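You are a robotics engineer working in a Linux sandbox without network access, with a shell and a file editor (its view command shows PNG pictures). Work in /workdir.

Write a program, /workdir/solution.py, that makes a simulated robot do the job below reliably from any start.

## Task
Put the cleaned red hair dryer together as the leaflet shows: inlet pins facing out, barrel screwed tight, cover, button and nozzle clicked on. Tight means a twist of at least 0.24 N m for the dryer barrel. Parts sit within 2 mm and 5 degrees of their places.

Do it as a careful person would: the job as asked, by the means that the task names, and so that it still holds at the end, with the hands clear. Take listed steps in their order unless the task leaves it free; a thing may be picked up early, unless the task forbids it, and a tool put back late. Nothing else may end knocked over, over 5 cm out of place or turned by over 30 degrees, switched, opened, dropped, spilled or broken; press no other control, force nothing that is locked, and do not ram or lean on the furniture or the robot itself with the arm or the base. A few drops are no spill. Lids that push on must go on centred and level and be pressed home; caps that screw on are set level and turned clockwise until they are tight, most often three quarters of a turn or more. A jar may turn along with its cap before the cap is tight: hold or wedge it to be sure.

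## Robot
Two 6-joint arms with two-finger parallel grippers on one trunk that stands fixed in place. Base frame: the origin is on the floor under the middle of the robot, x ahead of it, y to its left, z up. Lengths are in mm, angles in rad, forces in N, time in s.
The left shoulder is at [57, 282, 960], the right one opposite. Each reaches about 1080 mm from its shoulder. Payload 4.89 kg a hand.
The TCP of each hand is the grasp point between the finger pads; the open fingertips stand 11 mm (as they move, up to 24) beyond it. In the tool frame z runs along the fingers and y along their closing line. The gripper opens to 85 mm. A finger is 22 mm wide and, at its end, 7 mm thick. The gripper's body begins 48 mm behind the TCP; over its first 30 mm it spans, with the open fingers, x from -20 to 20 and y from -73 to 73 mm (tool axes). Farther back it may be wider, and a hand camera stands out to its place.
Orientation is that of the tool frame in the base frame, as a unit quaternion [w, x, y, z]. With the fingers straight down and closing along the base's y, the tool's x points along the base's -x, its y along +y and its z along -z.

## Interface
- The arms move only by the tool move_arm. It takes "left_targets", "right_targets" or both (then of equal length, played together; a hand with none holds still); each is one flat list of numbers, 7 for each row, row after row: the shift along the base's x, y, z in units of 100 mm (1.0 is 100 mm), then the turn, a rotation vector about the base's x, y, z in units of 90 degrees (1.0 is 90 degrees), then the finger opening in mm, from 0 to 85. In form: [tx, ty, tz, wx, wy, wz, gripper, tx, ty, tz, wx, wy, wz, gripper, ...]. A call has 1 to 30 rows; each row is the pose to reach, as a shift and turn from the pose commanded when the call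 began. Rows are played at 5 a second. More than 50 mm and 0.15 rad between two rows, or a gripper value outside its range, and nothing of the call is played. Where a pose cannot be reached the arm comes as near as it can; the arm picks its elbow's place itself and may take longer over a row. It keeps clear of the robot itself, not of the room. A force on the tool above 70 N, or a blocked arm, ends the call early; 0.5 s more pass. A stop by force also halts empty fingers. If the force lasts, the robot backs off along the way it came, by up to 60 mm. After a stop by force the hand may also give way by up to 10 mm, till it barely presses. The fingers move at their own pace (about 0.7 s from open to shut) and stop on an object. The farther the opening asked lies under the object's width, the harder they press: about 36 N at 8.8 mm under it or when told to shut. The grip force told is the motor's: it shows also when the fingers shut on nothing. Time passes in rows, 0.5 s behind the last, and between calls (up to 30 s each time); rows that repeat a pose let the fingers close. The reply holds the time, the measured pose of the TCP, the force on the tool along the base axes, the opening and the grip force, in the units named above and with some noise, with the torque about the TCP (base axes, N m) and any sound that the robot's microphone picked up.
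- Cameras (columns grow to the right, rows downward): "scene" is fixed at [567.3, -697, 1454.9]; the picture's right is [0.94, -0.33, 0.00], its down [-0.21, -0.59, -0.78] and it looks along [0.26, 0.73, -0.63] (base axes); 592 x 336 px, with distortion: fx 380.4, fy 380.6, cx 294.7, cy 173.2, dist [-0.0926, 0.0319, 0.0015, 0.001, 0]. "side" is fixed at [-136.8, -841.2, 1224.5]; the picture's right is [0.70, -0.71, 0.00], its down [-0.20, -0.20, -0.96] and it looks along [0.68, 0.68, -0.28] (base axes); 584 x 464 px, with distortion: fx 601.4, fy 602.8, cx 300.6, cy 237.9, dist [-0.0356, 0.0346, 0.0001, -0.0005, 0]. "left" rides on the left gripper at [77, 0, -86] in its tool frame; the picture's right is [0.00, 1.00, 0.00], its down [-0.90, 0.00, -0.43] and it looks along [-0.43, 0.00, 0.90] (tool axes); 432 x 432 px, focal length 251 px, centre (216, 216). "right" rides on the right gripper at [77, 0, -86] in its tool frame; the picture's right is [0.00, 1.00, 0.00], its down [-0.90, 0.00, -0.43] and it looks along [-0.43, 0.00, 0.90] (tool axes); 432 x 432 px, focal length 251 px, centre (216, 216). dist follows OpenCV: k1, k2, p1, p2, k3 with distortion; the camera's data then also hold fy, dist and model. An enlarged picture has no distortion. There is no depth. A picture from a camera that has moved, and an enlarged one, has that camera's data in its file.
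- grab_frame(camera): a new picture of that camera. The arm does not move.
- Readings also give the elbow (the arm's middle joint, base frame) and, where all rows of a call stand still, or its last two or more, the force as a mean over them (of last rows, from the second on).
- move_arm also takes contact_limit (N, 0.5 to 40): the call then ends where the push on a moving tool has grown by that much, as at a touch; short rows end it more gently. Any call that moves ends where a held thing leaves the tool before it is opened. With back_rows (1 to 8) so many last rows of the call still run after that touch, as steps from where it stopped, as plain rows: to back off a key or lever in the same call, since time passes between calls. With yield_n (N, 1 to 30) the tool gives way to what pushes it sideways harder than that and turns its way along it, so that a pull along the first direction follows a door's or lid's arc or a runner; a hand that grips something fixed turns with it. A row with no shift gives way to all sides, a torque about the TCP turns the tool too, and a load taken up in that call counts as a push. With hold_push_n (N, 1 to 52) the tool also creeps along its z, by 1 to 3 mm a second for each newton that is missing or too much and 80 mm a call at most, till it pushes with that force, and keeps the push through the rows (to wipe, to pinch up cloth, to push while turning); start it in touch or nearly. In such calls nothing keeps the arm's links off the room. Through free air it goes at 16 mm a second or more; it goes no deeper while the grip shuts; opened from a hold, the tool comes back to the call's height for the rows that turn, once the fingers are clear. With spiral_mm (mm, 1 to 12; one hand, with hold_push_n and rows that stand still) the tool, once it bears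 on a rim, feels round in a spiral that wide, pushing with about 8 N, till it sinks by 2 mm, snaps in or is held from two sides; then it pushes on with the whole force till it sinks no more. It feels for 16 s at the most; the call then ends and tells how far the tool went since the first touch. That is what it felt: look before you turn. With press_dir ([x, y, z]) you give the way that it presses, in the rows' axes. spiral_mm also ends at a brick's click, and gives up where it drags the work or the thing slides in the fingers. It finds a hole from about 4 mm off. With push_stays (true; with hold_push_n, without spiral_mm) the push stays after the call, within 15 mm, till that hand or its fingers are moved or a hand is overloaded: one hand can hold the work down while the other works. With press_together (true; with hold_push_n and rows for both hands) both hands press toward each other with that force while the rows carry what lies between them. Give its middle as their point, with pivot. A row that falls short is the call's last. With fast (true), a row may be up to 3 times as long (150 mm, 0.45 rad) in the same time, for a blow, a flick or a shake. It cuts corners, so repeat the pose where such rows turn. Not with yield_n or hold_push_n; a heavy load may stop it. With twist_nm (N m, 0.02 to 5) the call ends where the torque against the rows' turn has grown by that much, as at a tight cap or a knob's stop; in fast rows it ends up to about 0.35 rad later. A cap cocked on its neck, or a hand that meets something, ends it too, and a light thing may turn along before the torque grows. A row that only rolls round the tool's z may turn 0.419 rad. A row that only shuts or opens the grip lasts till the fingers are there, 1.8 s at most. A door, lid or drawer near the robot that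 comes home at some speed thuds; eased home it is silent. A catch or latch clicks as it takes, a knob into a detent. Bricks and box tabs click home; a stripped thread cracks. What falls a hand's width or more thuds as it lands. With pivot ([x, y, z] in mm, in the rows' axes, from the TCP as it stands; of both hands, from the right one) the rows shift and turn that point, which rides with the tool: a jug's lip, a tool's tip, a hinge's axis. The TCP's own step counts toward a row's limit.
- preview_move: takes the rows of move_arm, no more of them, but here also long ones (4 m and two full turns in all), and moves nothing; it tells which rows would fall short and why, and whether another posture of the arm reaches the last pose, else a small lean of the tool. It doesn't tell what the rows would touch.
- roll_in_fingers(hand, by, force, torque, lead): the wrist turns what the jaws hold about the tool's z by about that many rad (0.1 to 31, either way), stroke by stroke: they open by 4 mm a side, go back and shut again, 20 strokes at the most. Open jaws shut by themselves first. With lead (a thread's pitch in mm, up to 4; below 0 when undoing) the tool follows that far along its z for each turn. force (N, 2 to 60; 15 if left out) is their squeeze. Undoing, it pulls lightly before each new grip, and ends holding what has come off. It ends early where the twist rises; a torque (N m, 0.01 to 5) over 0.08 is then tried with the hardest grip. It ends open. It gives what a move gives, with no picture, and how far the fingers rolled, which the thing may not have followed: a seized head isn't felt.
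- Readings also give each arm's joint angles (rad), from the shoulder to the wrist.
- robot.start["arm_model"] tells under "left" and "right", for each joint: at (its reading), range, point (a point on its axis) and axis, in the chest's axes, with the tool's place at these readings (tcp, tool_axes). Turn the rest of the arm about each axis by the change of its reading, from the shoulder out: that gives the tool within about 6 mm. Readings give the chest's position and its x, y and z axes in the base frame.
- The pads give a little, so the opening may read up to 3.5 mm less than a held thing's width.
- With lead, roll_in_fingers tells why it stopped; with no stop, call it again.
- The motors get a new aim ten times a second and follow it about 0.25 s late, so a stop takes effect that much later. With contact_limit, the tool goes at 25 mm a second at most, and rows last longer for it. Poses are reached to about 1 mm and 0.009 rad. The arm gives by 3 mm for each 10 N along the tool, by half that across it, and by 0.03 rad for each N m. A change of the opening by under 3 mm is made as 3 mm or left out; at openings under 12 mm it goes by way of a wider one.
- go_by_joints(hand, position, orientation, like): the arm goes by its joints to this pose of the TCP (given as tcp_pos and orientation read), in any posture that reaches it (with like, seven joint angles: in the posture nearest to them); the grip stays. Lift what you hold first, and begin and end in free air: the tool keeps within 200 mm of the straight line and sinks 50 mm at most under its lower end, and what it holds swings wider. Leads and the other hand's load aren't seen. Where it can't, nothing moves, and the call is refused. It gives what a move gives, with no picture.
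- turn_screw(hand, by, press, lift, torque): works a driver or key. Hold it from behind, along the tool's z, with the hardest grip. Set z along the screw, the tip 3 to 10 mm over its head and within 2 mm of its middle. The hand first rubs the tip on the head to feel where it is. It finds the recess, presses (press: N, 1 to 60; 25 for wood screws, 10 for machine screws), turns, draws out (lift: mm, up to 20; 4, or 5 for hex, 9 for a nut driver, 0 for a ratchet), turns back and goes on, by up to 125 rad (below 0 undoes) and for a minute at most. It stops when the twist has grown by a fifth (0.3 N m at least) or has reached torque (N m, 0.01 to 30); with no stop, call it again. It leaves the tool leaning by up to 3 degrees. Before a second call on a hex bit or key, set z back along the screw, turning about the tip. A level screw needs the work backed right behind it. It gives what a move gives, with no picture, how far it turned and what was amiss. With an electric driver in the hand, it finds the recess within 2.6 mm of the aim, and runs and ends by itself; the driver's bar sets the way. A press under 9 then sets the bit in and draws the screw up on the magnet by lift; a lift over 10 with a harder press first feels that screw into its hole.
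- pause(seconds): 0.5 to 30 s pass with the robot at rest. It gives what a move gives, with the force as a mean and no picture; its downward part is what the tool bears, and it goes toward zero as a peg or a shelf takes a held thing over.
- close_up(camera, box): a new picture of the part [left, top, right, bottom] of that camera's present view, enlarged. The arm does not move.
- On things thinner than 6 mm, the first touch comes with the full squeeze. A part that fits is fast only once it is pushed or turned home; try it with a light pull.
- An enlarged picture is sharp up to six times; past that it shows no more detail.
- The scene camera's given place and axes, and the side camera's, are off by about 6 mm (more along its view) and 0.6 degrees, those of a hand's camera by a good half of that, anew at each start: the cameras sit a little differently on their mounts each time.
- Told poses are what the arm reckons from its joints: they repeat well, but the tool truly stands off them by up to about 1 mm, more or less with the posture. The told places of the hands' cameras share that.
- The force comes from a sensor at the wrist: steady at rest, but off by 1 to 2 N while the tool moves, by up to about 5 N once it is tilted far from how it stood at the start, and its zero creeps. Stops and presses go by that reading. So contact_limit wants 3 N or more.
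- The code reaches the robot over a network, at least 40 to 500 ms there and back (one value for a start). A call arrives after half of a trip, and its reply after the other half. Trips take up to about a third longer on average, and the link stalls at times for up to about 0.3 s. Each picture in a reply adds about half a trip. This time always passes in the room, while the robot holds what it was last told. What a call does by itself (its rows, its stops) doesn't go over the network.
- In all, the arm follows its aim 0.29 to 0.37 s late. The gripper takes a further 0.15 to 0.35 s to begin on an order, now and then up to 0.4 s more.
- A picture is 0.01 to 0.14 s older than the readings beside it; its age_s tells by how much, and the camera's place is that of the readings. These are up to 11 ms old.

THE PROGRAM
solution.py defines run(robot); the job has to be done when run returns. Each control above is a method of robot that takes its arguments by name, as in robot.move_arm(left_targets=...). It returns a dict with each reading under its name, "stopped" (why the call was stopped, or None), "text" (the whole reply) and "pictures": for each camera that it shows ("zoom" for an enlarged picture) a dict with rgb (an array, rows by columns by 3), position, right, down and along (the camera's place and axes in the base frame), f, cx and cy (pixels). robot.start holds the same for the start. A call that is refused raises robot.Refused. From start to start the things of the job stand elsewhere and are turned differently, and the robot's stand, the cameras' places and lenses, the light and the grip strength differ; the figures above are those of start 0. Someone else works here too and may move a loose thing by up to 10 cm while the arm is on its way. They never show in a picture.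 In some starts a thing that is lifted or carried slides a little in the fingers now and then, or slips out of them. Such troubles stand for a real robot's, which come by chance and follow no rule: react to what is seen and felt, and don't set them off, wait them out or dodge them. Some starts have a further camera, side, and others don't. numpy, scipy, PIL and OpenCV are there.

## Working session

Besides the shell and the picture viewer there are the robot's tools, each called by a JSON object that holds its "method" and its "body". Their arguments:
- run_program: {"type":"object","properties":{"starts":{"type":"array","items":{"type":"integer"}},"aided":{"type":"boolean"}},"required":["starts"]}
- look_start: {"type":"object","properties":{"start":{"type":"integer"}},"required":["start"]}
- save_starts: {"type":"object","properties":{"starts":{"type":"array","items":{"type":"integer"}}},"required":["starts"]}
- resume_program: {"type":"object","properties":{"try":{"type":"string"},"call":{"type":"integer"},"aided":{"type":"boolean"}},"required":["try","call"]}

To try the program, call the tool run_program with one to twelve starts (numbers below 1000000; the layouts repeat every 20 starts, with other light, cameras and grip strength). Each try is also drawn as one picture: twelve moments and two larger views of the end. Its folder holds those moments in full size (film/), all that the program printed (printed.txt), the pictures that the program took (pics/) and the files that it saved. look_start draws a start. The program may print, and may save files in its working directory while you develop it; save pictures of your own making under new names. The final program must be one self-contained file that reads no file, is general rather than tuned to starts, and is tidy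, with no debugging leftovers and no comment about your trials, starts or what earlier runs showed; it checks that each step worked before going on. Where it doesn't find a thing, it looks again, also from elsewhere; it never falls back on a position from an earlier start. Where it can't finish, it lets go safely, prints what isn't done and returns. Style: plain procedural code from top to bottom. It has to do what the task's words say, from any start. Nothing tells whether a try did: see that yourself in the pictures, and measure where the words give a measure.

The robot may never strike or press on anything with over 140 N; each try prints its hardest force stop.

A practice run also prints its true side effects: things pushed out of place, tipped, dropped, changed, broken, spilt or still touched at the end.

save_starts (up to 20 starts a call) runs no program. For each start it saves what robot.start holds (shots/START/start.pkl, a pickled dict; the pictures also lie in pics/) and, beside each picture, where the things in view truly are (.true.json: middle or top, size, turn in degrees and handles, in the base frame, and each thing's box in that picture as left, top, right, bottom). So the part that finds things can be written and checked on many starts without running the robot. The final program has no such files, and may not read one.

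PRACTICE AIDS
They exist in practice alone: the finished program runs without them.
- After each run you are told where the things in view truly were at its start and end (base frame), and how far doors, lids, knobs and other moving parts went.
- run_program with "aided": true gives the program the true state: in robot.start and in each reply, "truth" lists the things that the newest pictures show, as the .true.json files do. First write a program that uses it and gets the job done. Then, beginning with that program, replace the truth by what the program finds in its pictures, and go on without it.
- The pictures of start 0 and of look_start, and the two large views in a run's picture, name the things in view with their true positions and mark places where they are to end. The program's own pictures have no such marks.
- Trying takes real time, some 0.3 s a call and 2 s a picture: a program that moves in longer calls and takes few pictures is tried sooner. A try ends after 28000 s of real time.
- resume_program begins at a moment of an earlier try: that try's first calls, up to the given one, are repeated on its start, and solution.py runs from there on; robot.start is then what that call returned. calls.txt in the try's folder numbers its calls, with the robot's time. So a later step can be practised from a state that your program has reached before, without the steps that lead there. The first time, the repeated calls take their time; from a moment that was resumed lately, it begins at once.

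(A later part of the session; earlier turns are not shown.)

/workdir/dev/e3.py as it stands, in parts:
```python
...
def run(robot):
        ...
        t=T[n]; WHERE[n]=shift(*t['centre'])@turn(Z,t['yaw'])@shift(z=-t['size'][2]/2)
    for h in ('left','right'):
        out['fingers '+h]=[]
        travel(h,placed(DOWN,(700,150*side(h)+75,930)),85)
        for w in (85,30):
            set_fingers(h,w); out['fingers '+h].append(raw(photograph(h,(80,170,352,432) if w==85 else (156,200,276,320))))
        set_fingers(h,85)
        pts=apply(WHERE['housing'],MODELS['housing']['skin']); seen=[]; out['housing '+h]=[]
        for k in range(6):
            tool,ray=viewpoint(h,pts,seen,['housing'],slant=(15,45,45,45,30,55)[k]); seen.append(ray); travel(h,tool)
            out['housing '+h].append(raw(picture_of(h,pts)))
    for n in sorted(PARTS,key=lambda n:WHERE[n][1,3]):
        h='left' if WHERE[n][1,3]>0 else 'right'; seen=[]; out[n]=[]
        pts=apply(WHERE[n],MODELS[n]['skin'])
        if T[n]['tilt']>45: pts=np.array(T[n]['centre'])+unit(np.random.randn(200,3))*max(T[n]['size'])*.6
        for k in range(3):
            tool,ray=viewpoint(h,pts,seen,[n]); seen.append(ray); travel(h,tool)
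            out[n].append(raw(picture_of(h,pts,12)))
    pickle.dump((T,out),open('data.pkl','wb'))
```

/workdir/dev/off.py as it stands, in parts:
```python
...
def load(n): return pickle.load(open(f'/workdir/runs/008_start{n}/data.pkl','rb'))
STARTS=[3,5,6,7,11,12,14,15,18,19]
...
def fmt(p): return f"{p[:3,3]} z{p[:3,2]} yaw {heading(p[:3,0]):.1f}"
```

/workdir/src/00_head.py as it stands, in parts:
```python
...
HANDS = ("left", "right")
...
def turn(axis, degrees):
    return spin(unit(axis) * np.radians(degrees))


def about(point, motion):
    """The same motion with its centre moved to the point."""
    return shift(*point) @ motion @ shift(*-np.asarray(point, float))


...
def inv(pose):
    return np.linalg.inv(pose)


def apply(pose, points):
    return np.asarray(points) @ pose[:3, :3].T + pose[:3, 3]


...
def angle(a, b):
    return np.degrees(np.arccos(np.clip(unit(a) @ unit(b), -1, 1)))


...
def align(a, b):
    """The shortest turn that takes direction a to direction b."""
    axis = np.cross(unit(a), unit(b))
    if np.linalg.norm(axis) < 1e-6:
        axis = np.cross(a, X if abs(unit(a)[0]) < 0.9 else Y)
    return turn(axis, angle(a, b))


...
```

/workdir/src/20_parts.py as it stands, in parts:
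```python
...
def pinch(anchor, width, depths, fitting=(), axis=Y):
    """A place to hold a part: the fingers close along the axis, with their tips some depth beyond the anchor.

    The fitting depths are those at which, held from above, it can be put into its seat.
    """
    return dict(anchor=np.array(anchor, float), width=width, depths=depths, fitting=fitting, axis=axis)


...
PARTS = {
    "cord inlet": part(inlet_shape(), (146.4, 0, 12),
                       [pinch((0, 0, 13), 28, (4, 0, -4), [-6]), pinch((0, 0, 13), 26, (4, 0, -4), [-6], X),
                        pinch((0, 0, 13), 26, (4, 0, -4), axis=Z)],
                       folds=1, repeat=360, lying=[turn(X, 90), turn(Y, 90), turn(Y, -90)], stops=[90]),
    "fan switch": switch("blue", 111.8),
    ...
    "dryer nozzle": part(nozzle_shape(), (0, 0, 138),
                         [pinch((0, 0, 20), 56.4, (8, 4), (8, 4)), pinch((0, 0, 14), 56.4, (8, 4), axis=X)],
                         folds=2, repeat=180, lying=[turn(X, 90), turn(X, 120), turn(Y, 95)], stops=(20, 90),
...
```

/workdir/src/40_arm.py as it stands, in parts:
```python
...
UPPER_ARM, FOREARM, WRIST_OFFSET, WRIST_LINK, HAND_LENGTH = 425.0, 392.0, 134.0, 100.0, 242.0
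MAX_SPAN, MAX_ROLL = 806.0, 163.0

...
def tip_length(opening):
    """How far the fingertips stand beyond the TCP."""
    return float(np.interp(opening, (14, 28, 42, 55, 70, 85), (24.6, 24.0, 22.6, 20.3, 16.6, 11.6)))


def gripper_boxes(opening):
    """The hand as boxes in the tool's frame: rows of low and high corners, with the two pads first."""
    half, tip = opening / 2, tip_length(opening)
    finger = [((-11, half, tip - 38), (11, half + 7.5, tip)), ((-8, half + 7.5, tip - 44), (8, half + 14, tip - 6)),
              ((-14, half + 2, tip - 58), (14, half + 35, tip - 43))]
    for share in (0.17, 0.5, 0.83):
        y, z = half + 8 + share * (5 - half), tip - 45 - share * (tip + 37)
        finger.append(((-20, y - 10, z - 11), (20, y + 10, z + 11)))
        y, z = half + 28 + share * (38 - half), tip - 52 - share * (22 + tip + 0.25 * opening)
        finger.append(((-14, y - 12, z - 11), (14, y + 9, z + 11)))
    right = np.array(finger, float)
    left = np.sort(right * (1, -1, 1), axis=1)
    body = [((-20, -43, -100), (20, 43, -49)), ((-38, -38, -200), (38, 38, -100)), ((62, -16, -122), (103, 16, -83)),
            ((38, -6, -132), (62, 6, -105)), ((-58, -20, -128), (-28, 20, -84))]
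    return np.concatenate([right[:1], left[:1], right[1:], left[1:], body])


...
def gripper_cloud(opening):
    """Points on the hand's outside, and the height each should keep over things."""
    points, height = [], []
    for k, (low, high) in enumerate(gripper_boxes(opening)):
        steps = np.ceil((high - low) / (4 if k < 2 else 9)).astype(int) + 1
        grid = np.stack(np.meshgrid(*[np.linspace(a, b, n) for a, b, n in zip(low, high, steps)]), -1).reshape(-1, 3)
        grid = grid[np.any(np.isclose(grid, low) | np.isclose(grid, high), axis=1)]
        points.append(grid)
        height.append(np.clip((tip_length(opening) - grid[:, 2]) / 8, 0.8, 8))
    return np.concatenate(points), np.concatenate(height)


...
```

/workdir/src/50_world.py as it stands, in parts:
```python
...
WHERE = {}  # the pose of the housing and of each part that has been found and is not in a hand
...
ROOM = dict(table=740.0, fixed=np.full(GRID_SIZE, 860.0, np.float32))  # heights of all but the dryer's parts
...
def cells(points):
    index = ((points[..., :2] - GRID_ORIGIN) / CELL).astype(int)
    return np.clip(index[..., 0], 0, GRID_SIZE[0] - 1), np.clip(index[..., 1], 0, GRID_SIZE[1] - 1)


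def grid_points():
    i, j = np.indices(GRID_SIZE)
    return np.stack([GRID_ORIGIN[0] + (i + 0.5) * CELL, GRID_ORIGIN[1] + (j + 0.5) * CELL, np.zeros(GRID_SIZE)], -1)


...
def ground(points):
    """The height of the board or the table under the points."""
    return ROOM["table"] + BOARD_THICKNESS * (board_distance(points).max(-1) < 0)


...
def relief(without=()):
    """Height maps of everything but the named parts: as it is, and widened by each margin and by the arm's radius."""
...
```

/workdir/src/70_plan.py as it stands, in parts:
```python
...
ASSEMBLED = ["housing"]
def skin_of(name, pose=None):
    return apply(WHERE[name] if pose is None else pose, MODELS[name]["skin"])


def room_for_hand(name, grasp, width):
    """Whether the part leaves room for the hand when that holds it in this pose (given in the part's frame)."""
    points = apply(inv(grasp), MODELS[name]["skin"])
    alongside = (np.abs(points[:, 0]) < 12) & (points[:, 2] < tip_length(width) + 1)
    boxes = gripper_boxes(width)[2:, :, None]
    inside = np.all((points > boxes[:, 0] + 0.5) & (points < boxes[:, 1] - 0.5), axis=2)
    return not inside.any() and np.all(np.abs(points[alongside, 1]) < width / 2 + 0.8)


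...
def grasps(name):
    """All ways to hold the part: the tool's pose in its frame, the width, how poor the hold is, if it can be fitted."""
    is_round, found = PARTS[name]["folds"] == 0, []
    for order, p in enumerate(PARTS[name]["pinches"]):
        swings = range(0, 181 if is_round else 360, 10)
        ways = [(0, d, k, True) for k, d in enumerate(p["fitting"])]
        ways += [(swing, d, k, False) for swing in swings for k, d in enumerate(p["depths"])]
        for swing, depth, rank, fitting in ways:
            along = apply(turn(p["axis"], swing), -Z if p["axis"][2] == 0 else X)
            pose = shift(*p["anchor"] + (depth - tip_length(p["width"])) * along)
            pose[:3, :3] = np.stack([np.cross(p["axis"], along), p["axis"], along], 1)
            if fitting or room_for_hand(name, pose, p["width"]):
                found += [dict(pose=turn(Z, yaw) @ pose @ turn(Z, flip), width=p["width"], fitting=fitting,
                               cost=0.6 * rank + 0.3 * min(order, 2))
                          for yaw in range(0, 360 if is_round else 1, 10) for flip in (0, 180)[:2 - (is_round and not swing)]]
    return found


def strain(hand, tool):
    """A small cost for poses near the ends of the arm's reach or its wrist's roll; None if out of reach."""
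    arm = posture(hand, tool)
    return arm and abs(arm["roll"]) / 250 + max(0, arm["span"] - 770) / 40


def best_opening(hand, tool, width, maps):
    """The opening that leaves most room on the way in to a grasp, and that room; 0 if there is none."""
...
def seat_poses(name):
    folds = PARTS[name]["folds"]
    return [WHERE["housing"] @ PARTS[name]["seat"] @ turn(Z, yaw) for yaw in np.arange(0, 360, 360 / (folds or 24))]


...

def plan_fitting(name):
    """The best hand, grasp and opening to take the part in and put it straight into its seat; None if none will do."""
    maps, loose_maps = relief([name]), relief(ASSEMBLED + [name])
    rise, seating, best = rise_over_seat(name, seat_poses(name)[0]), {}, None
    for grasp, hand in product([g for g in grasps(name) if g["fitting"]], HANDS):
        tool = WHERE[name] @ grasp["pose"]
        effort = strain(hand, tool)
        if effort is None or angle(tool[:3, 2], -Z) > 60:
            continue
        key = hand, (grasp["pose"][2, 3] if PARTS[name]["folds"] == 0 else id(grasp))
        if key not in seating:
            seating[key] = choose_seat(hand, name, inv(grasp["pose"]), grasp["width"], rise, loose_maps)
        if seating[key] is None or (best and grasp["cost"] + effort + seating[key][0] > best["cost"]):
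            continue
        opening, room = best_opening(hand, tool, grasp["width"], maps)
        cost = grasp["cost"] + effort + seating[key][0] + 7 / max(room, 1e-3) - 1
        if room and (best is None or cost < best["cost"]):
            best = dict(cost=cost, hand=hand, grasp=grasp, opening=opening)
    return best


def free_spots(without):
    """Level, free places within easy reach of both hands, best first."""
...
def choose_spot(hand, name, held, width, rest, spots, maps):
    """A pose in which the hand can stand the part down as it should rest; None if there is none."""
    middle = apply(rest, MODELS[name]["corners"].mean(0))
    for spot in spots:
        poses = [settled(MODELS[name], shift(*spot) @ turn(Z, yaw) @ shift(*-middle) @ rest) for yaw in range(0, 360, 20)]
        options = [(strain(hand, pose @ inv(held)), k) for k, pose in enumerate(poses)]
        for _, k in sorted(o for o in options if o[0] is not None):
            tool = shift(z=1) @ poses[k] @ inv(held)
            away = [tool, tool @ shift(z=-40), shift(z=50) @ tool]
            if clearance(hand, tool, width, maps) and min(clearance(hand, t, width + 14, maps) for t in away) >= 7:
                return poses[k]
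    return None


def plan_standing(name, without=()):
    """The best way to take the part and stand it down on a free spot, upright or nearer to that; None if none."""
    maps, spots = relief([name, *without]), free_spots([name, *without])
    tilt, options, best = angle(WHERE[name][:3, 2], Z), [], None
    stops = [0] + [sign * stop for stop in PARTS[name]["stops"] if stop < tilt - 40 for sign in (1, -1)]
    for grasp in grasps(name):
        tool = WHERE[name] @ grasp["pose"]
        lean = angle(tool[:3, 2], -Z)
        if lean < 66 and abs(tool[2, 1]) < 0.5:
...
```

```bash
cd /workdir && cat > dev/plantest.py <<'EOF'
exec(open('/workdir/dev/off.py').read())
POSES=pickle.load(open('/workdir/dev/poses.pkl','rb'))
def room(n):
    WHERE.clear(); WHERE.update(POSES[n]); ASSEMBLED[:]=['housing']; H=WHERE['housing']; ROOM['table']=H[2,3]-12; by=H[1,3]-50
    g=grid_points(); ROOM['fixed'][:]=ground(g); ROOM['fixed'][g[...,0]>1080]=1000; ROOM['fixed'][g[...,1]<by-470]=870; ROOM['fixed'][g[...,1]>by+560]=2000;ROOM['fixed'][g[...,0]<590]=700
if __name__=='__main__':
  for n in [int(a) for a in sys.argv[1:]] or STARTS:
    room(n); t0=time.time(); s=''
    for name in PARTS:
        for k in range(4):
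            p=plan_fitting(name)
            if p: s+=f" {name.split()[1]}:{p['hand'][0]}{p['cost']:.1f}"; break
            p=plan_standing(name)
            if not p: s+=f" {name.split()[1]}:FAIL {fmt(WHERE[name])}"; break
            g=p['grasp']; s+=f" [{p['hand'][0]} tilt{angle(WHERE[name][:3,2],Z):.0f} lean{angle((WHERE[name]@g['pose'])[:3,2],-Z):.0f}/{angle((p['rest']@g['pose'])[:3,2],-Z):.0f} c{p['cost']:.1f}"
            WHERE[name]=choose_spot(p['hand'],name,inv(g['pose']),g['width'],p['rest'],free_spots([name]),relief([name])); s+=f" ->{WHERE[name][:2,3].round()}]"
        WHERE[name]=seat_poses(name)[0]; ASSEMBLED.append(name)
    print(n,f'{time.time()-t0:.0f}s',s,flush=True)
EOF
export OMP_NUM_THREADS=1; time python3 dev/plantest.py
```

```text
3 14s  inlet:r0.4 switch:r0.6 switch:r0.4 cover:r0.5 button:r0.1 filter:l0.1 guard:l0.1 wheel:l0.1 motor:l0.1 coil:l0.1 sleeve:l0.8 [r tilt0 lean20/20 c1.1 ->[791. 217.]] barrel:l0.1 [r tilt0 lean20/20 c1.7 ->[791. 217.]] grille:l0.1 nozzle:FAIL [1006.98 -288.12  777.51] z[ 0.85  0.17 -0.49] yaw 102.4
5 10s  inlet:FAIL [ 896.88 -282.82  752.78] z[-0.33 -0.94  0.  ] yaw -23.0 switch:r1.5 [r tilt0 lean10/10 c0.8 ->[679.  73.]] [l tilt0 lean0/0 c0.2 ->[679.  73.]] [l tilt0 lean0/0 c0.0 ->[679.  73.]] [l tilt0 lean0/0 c0.0 ->[679.  73.]] cover:l1.5 button:r0.5 filter:l0.1 guard:FAIL [811.38 435.55 748.71] z[-0.    0.29  0.96] yaw -98.8 [l tilt18 lean2/20 c1.8 ->[779. 313.]] wheel:l0.1 motor:l0.1 coil:l0.1 [l tilt0 lean10/10 c0.2 ->[847. 245.]] sleeve:l0.1 barrel:FAIL [847.07  37.96 791.01] z[ 0.99 -0.03 -0.14] yaw -164.7 [r tilt0 lean20/20 c1.8 ->[779. 265.]] grille:l0.1 [r tilt0 lean30/30 c3.0 ->[779. 265.]] nozzle:l0.5
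6 8s  inlet:r0.5 switch:FAIL [ 975.46 -293.26  752.13] z[ 0.62 -0.79 -0.02] yaw 118.5 switch:r0.5 cover:r0.6 button:r0.1 filter:l0.1 guard:l0.1 [l tilt18 lean6/20 c2.0 ->[779. 265.]] wheel:l0.1 motor:l0.1 [l tilt0 lean20/20 c1.4 ->[847. 197.]] coil:l0.1 [l tilt0 lean10/10 c0.3 ->[847. 197.]] sleeve:l0.1 [r tilt0 lean20/20 c1.1 ->[787. 217.]] barrel:l0.1 [r tilt0 lean20/20 c1.7 ->[787. 217.]] grille:l0.1 [r tilt0 lean20/20 c0.8 ->[787. 217.]] nozzle:l0.6
7 6s  inlet:r0.3 switch:r1.2 switch:r0.5 cover:r0.6 button:FAIL [ 795.62 -375.74  747.36] z[ 0.27  0.96 -0.  ] yaw 165.6 filter:l0.1 guard:l0.1 [l tilt0 lean10/10 c0.8 ->[791. 217.]] wheel:l0.1 motor:l0.3 [l tilt0 lean20/20 c1.3 ->[847. 197.]] coil:l0.1 [l tilt0 lean10/10 c0.3 ->[847. 197.]] sleeve:l0.1 [l tilt98 lean28/70 c4.1 ->[847. 197.]] barrel:l0.1 [r tilt0 lean20/20 c1.7 ->[787. 217.]] grille:l0.1 nozzle:FAIL [ 972.47 -314.99  747.65] z[ 0.24 -0.08  0.97] yaw 81.3
11 5s  inlet:FAIL [ 796.01 -238.38  753.99] z[-0.62 -0.78 -0.01] yaw -38.3 switch:l0.4 switch:l0.6 cover:r0.6 [r tilt1 lean1/0 c0.1 ->[679.  97.]] button:l0.1 filter:l0.2 guard:l0.0 [l tilt14 lean8/20 c2.0 ->[779. 365.]] wheel:l0.0 motor:l0.1 coil:l0.3 sleeve:l0.5 [l tilt90 lean28/70 c4.8 ->[787. 317.]] barrel:l0.0 [l tilt0 lean10/10 c1.5 ->[847. 297.]] grille:l0.0 [r tilt16 lean24/40 c2.5 ->[787. 317.]] nozzle:l0.6
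12 5s  inlet:r0.7 [r tilt0 lean20/20 c2.2 ->[675. 201.]] switch:l0.5 switch:l0.6 cover:r1.7 [r tilt1 lean1/0 c0.0 ->[675. 201.]] button:l0.1 filter:l0.1 guard:l0.0 wheel:l0.0 motor:l0.1 coil:l0.0 sleeve:l0.0 [r tilt98 lean39/60 c4.5 ->[791. 317.]] barrel:l0.0 [l tilt0 lean20/20 c1.7 ->[851. 293.]] grille:l0.0 nozzle:FAIL [1002.27 -185.34  740.58] z[-0.  0.  1.] yaw -162.9
14 5s  inlet:r0.6 switch:l0.6 switch:r1.0 cover:r0.5 [r tilt1 lean1/0 c0.0 ->[679. 217.]] button:l0.1 filter:l0.0 guard:l0.1 wheel:l0.1 motor:l0.1 coil:l0.0 [l tilt0 lean10/10 c0.2 ->[847. 297.]] sleeve:l0.0 [l tilt90 lean30/60 c3.4 ->[847. 297.]] barrel:l0.0 [l tilt0 lean10/10 c1.4 ->[847. 297.]] grille:l0.0 nozzle:FAIL [ 969.27 -214.86  745.85] z[ 0.24 -0.1   0.97] yaw 102.8
15 7s  inlet:r1.3 [r tilt0 lean0/0 c0.6 ->[679.  21.]] switch:l0.4 switch:FAIL [ 983.87 -168.87  753.9 ] z[ 0.94  0.33 -0.  ] yaw 109.2 cover:FAIL [ 990.98 -272.56  740.78] z[0. 0. 1.] yaw -96.0 button:r0.1 filter:l0.1 guard:l0.1 wheel:l0.1 motor:l0.1 coil:l0.7 [l tilt0 lean10/10 c0.3 ->[847. 197.]] sleeve:l0.1 [r tilt98 lean48/50 c3.6 ->[847. 197.]] barrel:l0.1 [r tilt0 lean20/20 c1.7 ->[787. 217.]] grille:l0.1 nozzle:l2.0
18 7s  inlet:r0.5 switch:r0.6 [r tilt0 lean20/20 c1.9 ->[679.  69.]] switch:l0.5 [r tilt20 lean20/0 c2.8 ->[646.  57.]] cover:r0.6 button:l0.1 filter:l0.0 guard:FAIL [805.24 478.77 750.5 ] z[-0.    0.36  0.93] yaw -14.5 [l tilt24 lean7/20 c2.9 ->[783. 317.]] wheel:l0.0 motor:l0.4 coil:l0.1 sleeve:l0.4 [l tilt98 lean29/70 c4.5 ->[847. 297.]] barrel:l0.0 grille:l0.3 [r tilt0 lean40/40 c2.5 ->[787. 317.]] nozzle:l0.4
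19 5s  inlet:r0.5 switch:FAIL [ 981.03 -226.05  751.47] z[ 0.98  0.17 -0.  ] yaw 107.1 [l tilt0 lean0/0 c1.2 ->[791. 473.]] switch:l0.6 cover:r0.6 button:r0.5 filter:l0.1 guard:l0.1 [l tilt13 lean7/20 c2.1 ->[779. 265.]] wheel:l0.1 motor:l0.4 coil:l0.2 sleeve:l0.1 [l tilt98 lean48/50 c3.7 ->[847. 245.]] barrel:l0.1 [r tilt0 lean20/20 c1.7 ->[779. 265.]] grille:l0.1 nozzle:l0.4
real	1m12.965s
user	1m12.066s
sys	0m0.868s
```

```bash
cd /workdir && python3 - <<'EOF'
p='src/20_parts.py'; s=open(p).read()
s=s.replace('''[pinch((0, 0, 20), 56.4, (8, 4), (8, 4)), pinch((0, 0, 14), 56.4, (8, 4), axis=X)],''',
'''[pinch((0, 0, 20), 56.4, (8, 4), (8, 4), turn(Z, a)[:3, 1]) for a in (0, 20, -20, 40, -40)]
                         + [pinch((0, 0, 14), 56.4, (8, 4), axis=X), pinch((0, 0, 58), 66, (14, 8), axis=X)],''')
open(p,'w').write(s)

p='src/40_arm.py'; s=open(p).read()
s=s.replace("MAX_SPAN, MAX_ROLL = 806.0, 163.0","MAX_SPAN, MAX_ROLL = 809.0, 163.0")
s=s.replace('''        points.append(grid)
''','''        if k < 2:  # the pads' tips are chamfered
            grid[:, 0] *= np.where(grid[:, 2] > high[2] - 1, 0.75, 1)
        points.append(grid)
''')
s=s.replace("(11, half + 7.5, tip))","(11, half + 6.7, tip))").replace("((-8, half + 7.5, tip - 44)","((-8, half + 6.7, tip - 44)")
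open(p,'w').write(s)

p='src/70_plan.py'; s=open(p).read()
s=s.replace('''    alongside = (np.abs(points[:, 0]) < 12) & (points[:, 2] < tip_length(width) + 1)
''','''    across, beyond = np.abs(points[:, 0]), points[:, 2] - tip_length(width)
    alongside = (across < 12) & (beyond < 1) & (across + beyond < 9.6)
''')
s=s.replace('''dict(pose=turn(Z, yaw) @ pose @ turn(Z, flip), width=p["width"], fitting=fitting,
                               cost=0.6 * rank + 0.3 * min(order, 2))''','''dict(pose=turn(Z, yaw) @ pose @ turn(Z, flip), width=p["width"], fitting=fitting,
                               reach=tip_length(p["width"]) - depth, cost=0.6 * rank + 0.3 * min(order, 2))''')
s=s.replace('''def plan_fitting(name):''','''def plan_fitting(name, without=()):''')
s=s.replace('''relief([name]), relief(ASSEMBLED + [name])''','''relief([name, *without]), relief([name, *without, *ASSEMBLED])''')
s=s.replace('''best = dict(cost=cost, hand=hand, grasp=grasp, opening=opening)
''','''best = dict(cost=cost, name=name, hand=hand, grasp=grasp, approach=grasp["pose"], opening=opening, rest=None)
''')
s=s.replace('''        options = [(strain(hand, pose @ inv(held)), k) for k, pose in enumerate(poses)]
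        for _, k in sorted(o for o in options if o[0] is not None):
''','''        options = [(strain(hand, pose @ inv(held)), k) for k, pose in enumerate(poses)]
        for _, k in sorted((effort + 0.5 * poses[k][0, 2], k) for effort, k in options if effort is not None):
''')
a=s.index('def plan_standing')
s=s[:a]+'''def rests_from(name, grasp):
    """The ways the part may be stood down from this grasp, each with a cost: upright, nearer to that, or as it lies."""
    up = WHERE[name][2, :3]
    tilt, options = angle(up, Z), [(0, np.eye(4))]
    for stop, sign in product(PARTS[name]["stops"], (1, -1)):
        rest = turn(grasp["pose"][:3, 1], sign * stop)
        if stop < tilt - 40 and angle(rest[:3, 2], Z) > 10:
            options.append((4 + stop / 12, rest))
    return options + [(16, align(up, Z))] * int(tilt > 45)


def plan_standing(name, without=()):
    """The best way to take the part and stand it down on a free spot, upright or nearer to that; None if none."""
    maps, spots = relief([name, *without]), free_spots([name, *without])
    options, places, best = [], {}, None
    for grasp, skew in product(grasps(name), (0, 6, -6) if PARTS[name]["folds"] else (0,)):
        approach = grasp["pose"] @ about(grasp["reach"] * Z, turn(X, skew)) if skew else grasp["pose"]
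        tool = WHERE[name] @ approach
        if tool[2, 2] < -0.4 and abs(tool[2, 1]) < 0.5:
            for cost, rest in rests_from(name, grasp):
                leans = np.degrees(np.arccos(np.clip([-tool[2, 2], -(rest @ grasp["pose"])[2, 2]], -1, 1)))
                if leans[1] < 78:
                    cost += grasp["cost"] + leans @ leans / 1500 + 3 * abs(tool[2, 1]) + abs(skew) / 4
                    options.append((cost, grasp, approach, rest))
    for (cost, grasp, approach, rest), hand in product(sorted(options, key=lambda o: o[0]), HANDS):
        tool = WHERE[name] @ approach
        effort = strain(hand, tool)
        if effort is None or (best and cost + effort > best["cost"]):
            continue
        opening, room = best_opening(hand, tool, grasp["width"], maps)
        cost += effort + 7 / max(room, 1e-3) - 1
        if room and (best is None or cost < best["cost"]):
            key = hand, *(rest @ grasp["pose"])[2].round(2), grasp["width"], rest[2, 2]
            if key not in places:
                places[key] = choose_spot(hand, name, inv(grasp["pose"]), grasp["width"], rest, spots[:3], maps)
            if places[key] is not None:
                best = dict(cost=cost, name=name, hand=hand, grasp=grasp, approach=approach, opening=opening, rest=rest)
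    return best


def plan_next(name):
    """The next move toward fitting the part: fitting it, standing it up, or clearing away a part that is in the way."""
    middles = {n: skin_of(n).mean(0) for n in WHERE if n not in ASSEMBLED}
    places = middles.pop(name), seat_poses(name)[0][:3, 3]
    distance = {n: min(np.linalg.norm((middle - place)[:2]) for place in places) for n, middle in middles.items()}
    neighbours = sorted((n for n in distance if distance[n] < 150), key=distance.get)
    for planner in (plan_fitting, plan_standing):
        plan = planner(name)
        for count in range(1, len(neighbours) + 1):
            if plan is None and planner(name, neighbours[:count]):
                plan = plan_standing(neighbours[count - 1])
        if plan:
            return plan
    return None
'''
open(p,'w').write(s)

p='dev/plantest.py'; s=open(p).read()
a=s.index("        for k in range(4):"); b=s.index("        WHERE[name]=seat_poses")
s=s[:a]+'''        for k in range(6):
            p=plan_next(name)
            if not p: s+=f" {name.split()[1]}:FAIL {fmt(WHERE[name])}"; break
            if p['rest'] is None: s+=f" {name.split()[1]}:{p['hand'][0]}{p['cost']:.1f}"; break
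            g=p['grasp']; o=p['name']; s+=f" [{o.split()[1] if o!=name else ''} {p['hand'][0]} t{angle(WHERE[o][:3,2],Z):.0f}>{angle(p['rest'][:3,2],Z):.0f} l{angle((WHERE[o]@g['pose'])[:3,2],-Z):.0f}/{angle((p['rest']@g['pose'])[:3,2],-Z):.0f} c{p['cost']:.1f}]"
            WHERE[o]=choose_spot(p['hand'],o,inv(g['pose']),g['width'],p['rest'],free_spots([o]),relief([o]))
'''+s[b:]
s=s.replace("ROOM['fixed'][g[...,1]<by-470]=870","ROOM['fixed'][(g[...,1]<by-470)&(g[...,0]>740)&(g[...,0]<965)]=850")
open(p,'w').write(s)
EOF
export OMP_NUM_THREADS=1; (python3 dev/plantest.py 3 5 6 7 11 > /tmp/o1 2>&1 &  python3 dev/plantest.py 12 14 15 18 19 >/tmp/o2 2>&1; wait; cat /tmp/o1 /tmp/o2)
```

```text
3 13s  inlet:r0.4 switch:r0.6 switch:r0.4 cover:r0.5 button:r0.1 filter:l0.1 guard:l0.1 wheel:l0.1 motor:l0.1 coil:l0.1 sleeve:l0.8 [ r t0>0 l20/20 c1.1] barrel:l0.1 grille:r1.6 [ r t119>119 l21/21 c17.4] [ l t119>119 l2/2 c16.9] [ l t119>119 l2/2 c16.9] [ l t119>20 l49/50 c9.7] nozzle:l0.9
5 13s  [ r t90>90 l20/20 c19.0] [ l t90>0 l50/40 c2.8] inlet:l0.6 switch:r0.6 [ r t0>0 l10/10 c0.8] [barrel r t98>98 l21/21 c18.0] switch:l0.5 cover:l0.3 button:r0.5 filter:l0.1 [ l t17>0 l3/20 c1.8] guard:l0.1 [ l t18>0 l2/20 c1.2] wheel:l0.1 motor:l0.1 coil:l0.1 sleeve:l0.8 [ r t98>0 l48/50 c3.8] barrel:l0.1 [ r t0>0 l20/20 c1.8] grille:l0.1 [ r t0>0 l30/30 c1.9] nozzle:l0.5
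6 8s  inlet:r0.5 [ r t91>91 l19/19 c18.2] [ l t91>0 l41/50 c2.8] switch:r0.5 switch:r0.5 cover:r0.6 button:r0.1 filter:l0.1 guard:l0.1 [ l t18>0 l6/20 c1.4] wheel:l0.1 motor:l0.1 [ l t0>0 l20/20 c1.4] coil:l0.1 [ l t0>0 l10/10 c0.3] sleeve:l0.1 [ r t0>0 l20/20 c1.1] barrel:l0.1 grille:r1.6 nozzle:r1.6
7 8s  inlet:r0.3 switch:r1.2 switch:r0.5 cover:r0.6 [ r t90>0 l40/50 c4.3] button:l0.1 filter:l0.1 guard:l0.1 [ l t0>0 l10/10 c0.2] wheel:l0.1 motor:l0.3 [ l t0>0 l20/20 c1.3] coil:l0.1 [ l t0>0 l10/10 c0.3] sleeve:l0.1 [ l t98>0 l28/70 c4.1] barrel:l0.1 grille:r1.6 [ r t15>0 l16/30 c1.5] nozzle:l0.5
11 8s  [ r t90>90 l1/1 c17.1] [ r t90>0 l40/50 c3.1] inlet:r0.3 switch:l0.4 switch:l0.6 cover:r0.6 button:r1.1 filter:l0.2 guard:l0.0 [ l t14>0 l8/20 c1.4] wheel:l0.0 motor:l0.1 coil:l0.3 sleeve:l0.5 [ l t90>0 l28/70 c4.8] barrel:l0.0 [ l t0>0 l10/10 c1.5] grille:l0.0 [ r t16>0 l24/40 c2.5] nozzle:l0.6
12 12s  inlet:r0.7 [ r t0>0 l20/20 c2.2] switch:l0.5 switch:l0.6 cover:r1.7 button:r1.1 filter:l0.1 guard:l0.0 wheel:l0.0 motor:l0.1 coil:l0.0 sleeve:l0.0 [ r t98>0 l39/60 c4.1] barrel:l0.0 [ l t0>0 l10/10 c1.7] grille:l0.0 nozzle:FAIL [1002.27 -185.34  740.58] z[-0.  0.  1.] yaw -162.9
14 5s  inlet:r0.6 switch:l0.6 switch:r1.0 cover:r0.5 button:r1.1 filter:l0.0 guard:l0.1 wheel:l0.1 motor:l0.1 coil:l0.0 sleeve:l0.8 [ l t90>0 l30/60 c3.4] barrel:l0.0 [ l t0>0 l10/10 c1.4] grille:l0.0 [ r t15>0 l29/40 c2.7] nozzle:l0.6
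15 10s  inlet:r1.3 [ r t0>0 l0/0 c0.6] switch:l0.4 [ r t90>90 l20/20 c17.1] [ l t90>0 l50/40 c3.1] switch:l0.4 cover:FAIL [ 990.98 -272.56  740.78] z[0. 0. 1.] yaw -96.0 button:r0.1 filter:l0.1 guard:l0.1 wheel:l0.1 motor:l0.1 coil:l0.7 [ l t0>0 l10/10 c0.3] sleeve:l0.1 [ r t98>0 l48/50 c3.6] barrel:l0.1 grille:r1.6 nozzle:r1.7
18 10s  inlet:r0.5 switch:r0.6 [ r t0>0 l20/20 c1.9] switch:l0.5 [ r t20>0 l20/0 c2.0] cover:r0.6 button:l0.1 filter:l0.0 [ l t21>0 l2/20 c1.9] guard:l0.0 [ l t24>0 l6/30 c2.0] wheel:l0.0 motor:l0.4 coil:l0.1 sleeve:l0.4 [ l t98>0 l29/70 c4.5] barrel:l0.0 grille:l0.3 [ r t0>0 l40/40 c2.5] nozzle:l0.4
19 19s  inlet:r0.5 [barrel l t98>0 l48/50 c3.7] [barrel r t0>0 l0/0 c0.0] [barrel r t0>0 l0/0 c0.0] [barrel r t0>0 l0/0 c0.0] [barrel r t0>0 l0/0 c0.0] [barrel r t0>0 l0/0 c0.0] [sleeve l t0>0 l0/0 c0.0] switch:l2.8 cover:r0.6 button:r0.5 filter:l0.1 guard:l0.1 [ l t13>0 l7/20 c1.5] wheel:l0.1 motor:l0.4 coil:l0.2 sleeve:l0.1 barrel:l0.1 [ r t0>0 l20/20 c1.7] grille:l0.1 nozzle:l0.4
```

```bash
cd /workdir && cat > /tmp/a.py <<'EOF'
exec(open('/workdir/dev/plantest.py').read().split("if __name__")[0])
for n,name in ((12,'dryer nozzle'),(15,'handle cover'),(19,'fan switch')):
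    room(n)
    for o in PARTS:
        if o==name: break
        WHERE[o]=seat_poses(o)[0]; ASSEMBLED.append(o)
    maps=relief([name]); sp=free_spots([name]); print(n,name,fmt(WHERE[name]),np.array(sp)[:,:2].tolist())
    cnt=0
    for g in grasps(name):
      for sk in (0,6,-6):
        tool=WHERE[name]@g['pose']@about(g['reach']*Z,turn(X,sk))
        if tool[2,2]<-.4 and abs(tool[2,1])<.5:
            for h in HANDS:
                if strain(h,tool) is not None:
                    cnt+=1; bo=best_opening(h,tool,g['width'],maps)
                    if bo[1] or cnt%12==1:
                        c,k=gripper_cloud(round(g['width']+5)); P=apply(tool,c)-np.outer(k,Z); d=P[:,2]-maps[2][cells(P)]
                        print('  ',h,sk,round(angle(tool[:3,2],-Z)),bo,round(d.min(),1),c[d.argmin()],P[d.argmin()],bo[1] and [choose_spot(h,name,inv(g['pose']),g['width'],r,sp[:3],maps) is not None for c,r in rests_from(name,g)])
      if cnt>40: break
EOF
python3 /tmp/a.py | cut -c1-170 | awk 'NR<60'
```

```text
12 dryer nozzle [1002.27 -185.34  740.58] z[-0.  0.  1.] yaw -162.9 [[851.0, 293.0], [791.0, 317.0], [839.0, 353.0], [903.0, 325.0], [783.0, 377.0], [891.0, 385.0]]
   right 0 20 (70.4, 7) 10.7 [ 8.25 37.2  18.82] [ 986.13 -151.37  750.42] [False]
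   right 6 21 (70.4, 7) 7.1 [ 8.25 37.2  18.82] [ 987.66 -151.87  746.8 ] [False]
   right -6 21 (70.4, 7) 7.3 [  8.25 -37.2   18.82] [1009.05 -221.2   746.97] [False]
   right 0 20 (70.4, 7) 14.5 [ 8.25 37.2  18.82] [ 984.81 -151.76  754.17] [False]
   right 6 21 (70.4, 7) 10.8 [ 8.25 37.2  18.82] [ 986.23 -151.86  750.54] [False]
   right -6 21 (70.4, 7) 11.0 [  8.25 -37.2   18.82] [1007.87 -221.99  750.71] [False]
   right 0 30 (70.4, 7) 9.9 [ 8.25 37.2  18.82] [ 987.74 -150.87  749.62] [False]
   right 6 31 (70.4, 7) 6.6 [ 8.25 37.2  18.82] [ 989.86 -151.19  746.29] [False]
   right -6 31 (70.4, 7) 6.8 [  8.25 -37.2   18.82] [1011.25 -220.52  746.46] [False]
   right 0 30 (70.4, 7) 13.4 [ 8.25 37.2  18.82] [ 985.83 -151.45  753.08] [False]
   right 6 31 (70.4, 7) 10.0 [ 8.25 37.2  18.82] [ 987.83 -151.37  749.73] [False]
   right -6 31 (70.4, 7) 10.2 [  8.25 -37.2   18.82] [1009.47 -221.5   749.9 ] [False]
   right 0 40 (0, 0) 7.3 [103.  16. -83.] [ 863.8  -211.25  759.01] 0
   right 0 60 (0, 0) -40.9 [103.  16. -83.] [ 869.79 -209.52  710.76] 0
   right 0 20 (70.4, 7) 10.7 [ -8.25 -37.2   18.82] [ 975.49 -158.93  750.42] [False]
   right 6 21 (70.4, 7) 7.3 [-8.25 37.2  18.82] [1020.91 -216.71  746.97] [False]
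   right -6 21 (70.4, 7) 7.1 [ -8.25 -37.2   18.82] [ 977.1  -158.88  746.8 ] [False]
   right 0 20 (70.4, 7) 10.7 [ 8.25 37.2  18.82] [ 975.49 -158.93  750.42] [False]
   right 6 21 (70.4, 7) 7.1 [ 8.25 37.2  18.82] [ 977.1  -158.88  746.8 ] [False]
   right -6 21 (70.4, 7) 7.3 [  8.25 -37.2   18.82] [1020.91 -216.71  746.97] [False]
   right 0 20 (70.4, 7) 14.5 [ -8.25 -37.2   18.82] [ 974.39 -159.75  754.18] [False]
   right 6 21 (70.4, 7) 11.0 [-8.25 37.2  18.82] [1020.07 -217.86  750.71] [False]
   right -6 21 (70.4, 7) 10.8 [ -8.25 -37.2   18.82] [ 975.75 -159.36  750.54] [False]
   right 0 20 (70.4, 7) 14.5 [ 8.25 37.2  18.82] [ 974.39 -159.75  754.18] [False]
   right 6 21 (70.4, 7) 10.8 [ 8.25 37.2  18.82] [ 975.75 -159.36  750.54] [False]
   right -6 21 (70.4, 7) 11.0 [  8.25 -37.2   18.82] [1020.07 -217.86  750.71] [False]
15 handle cover [ 990.98 -272.56  740.78] z[0. 0. 1.] yaw -96.0 [[679.0, 21.0], [679.0, 129.0], [679.0, -39.0], [679.0, -99.0], [679.0, 281.0], [695.0, 453.0]]
   right -6 6 (0, 0) -6.0 [  8.  -34.5  16.7] [ 957.51 -260.96  745.48] 0
   right -6 11 (0, 0) -7.4 [ -8.  -34.5  16.7] [ 955.86 -276.48  744.13] 0
   right 0 30 (0, 0) -6.6 [ -8.  -34.5  16.7] [ 955.85 -276.81  744.85] 0
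   right 0 40 (0, 0) -8.0 [ -8.  -34.5  16.7] [ 955.9 -276.3  743.5] 0
19 fan switch [ 981.03 -226.05  751.47] z[ 0.98  0.17 -0.  ] yaw 107.1 [[791.0, 473.0], [699.0, 461.0], [851.0, 473.0], [743.0, 509.0], [819.0, 233.0], [903.0, 505.0]]
   right 0 60 (0, 0) -53.6 [103.   16.  -90.8] [ 845.79 -233.4   709.78] 0
   right 0 50 (0, 0) -29.9 [103.  16. -83.] [ 845.11 -233.6   733.46] 0
   right 0 40 (0, 0) -1.0 [103.  16. -83.] [ 843.09 -234.05  762.41] 0
   right 0 30 (42, 7) 3.7 [  8.25 -23.2   23.5 ] [ 992.52 -247.57  743.43] [False, False]
   right 6 30 (42, 7) 1.8 [ 8.25 23.2  23.5 ] [ 985.77 -202.13  741.5 ] [False, False]
   right -6 31 (42, 7) 1.7 [  8.25 -23.2   23.5 ] [ 993.61 -246.87  741.35] [False, False]
   right 0 30 (42, 7) 7.2 [  8.25 -23.2   23.5 ] [ 990.55 -247.92  746.9 ] [False, False]
   right 6 30 (42, 7) 5.3 [ 8.25 23.2  23.5 ] [ 983.74 -202.08  744.95] [False, False]
   right -6 31 (42, 7) 5.1 [  8.25 -23.2   23.5 ] [ 991.73 -247.63  744.8 ] [False, False]
   right 0 30 (42, 7) 10.7 [  8.25 -23.2   23.5 ] [ 988.58 -248.28  750.36] [False, False]
   right 6 30 (42, 7) 8.7 [ 8.25 23.2  23.5 ] [ 981.72 -202.02  748.4 ] [False, False]
   right -6 31 (42, 7) 8.6 [  8.25 -23.2   23.5 ] [ 989.85 -248.4   748.24] [False, False]
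   right 0 20 (42, 7) 4.8 [  8.25 -23.2   23.5 ] [ 991.37 -247.77  744.48] [False, False]
   right 6 21 (42, 7) 2.7 [ 8.25 23.2  23.5 ] [ 984.26 -202.4   742.37] [False, False]
   right -6 21 (42, 7) 2.5 [  8.25 -23.2   23.5 ] [ 992.1  -247.14  742.22] [False, False]
   right 0 20 (42, 7) 8.5 [  8.25 -23.2   23.5 ] [ 990.03 -248.02  748.24] [False, False]
   right 6 21 (42, 7) 6.4 [ 8.25 23.2  23.5 ] [ 982.85 -202.24  746.11] [False, False]
   right -6 21 (42, 7) 6.3 [  8.25 -23.2   23.5 ] [ 990.83 -247.79  745.96] [False, False]
```

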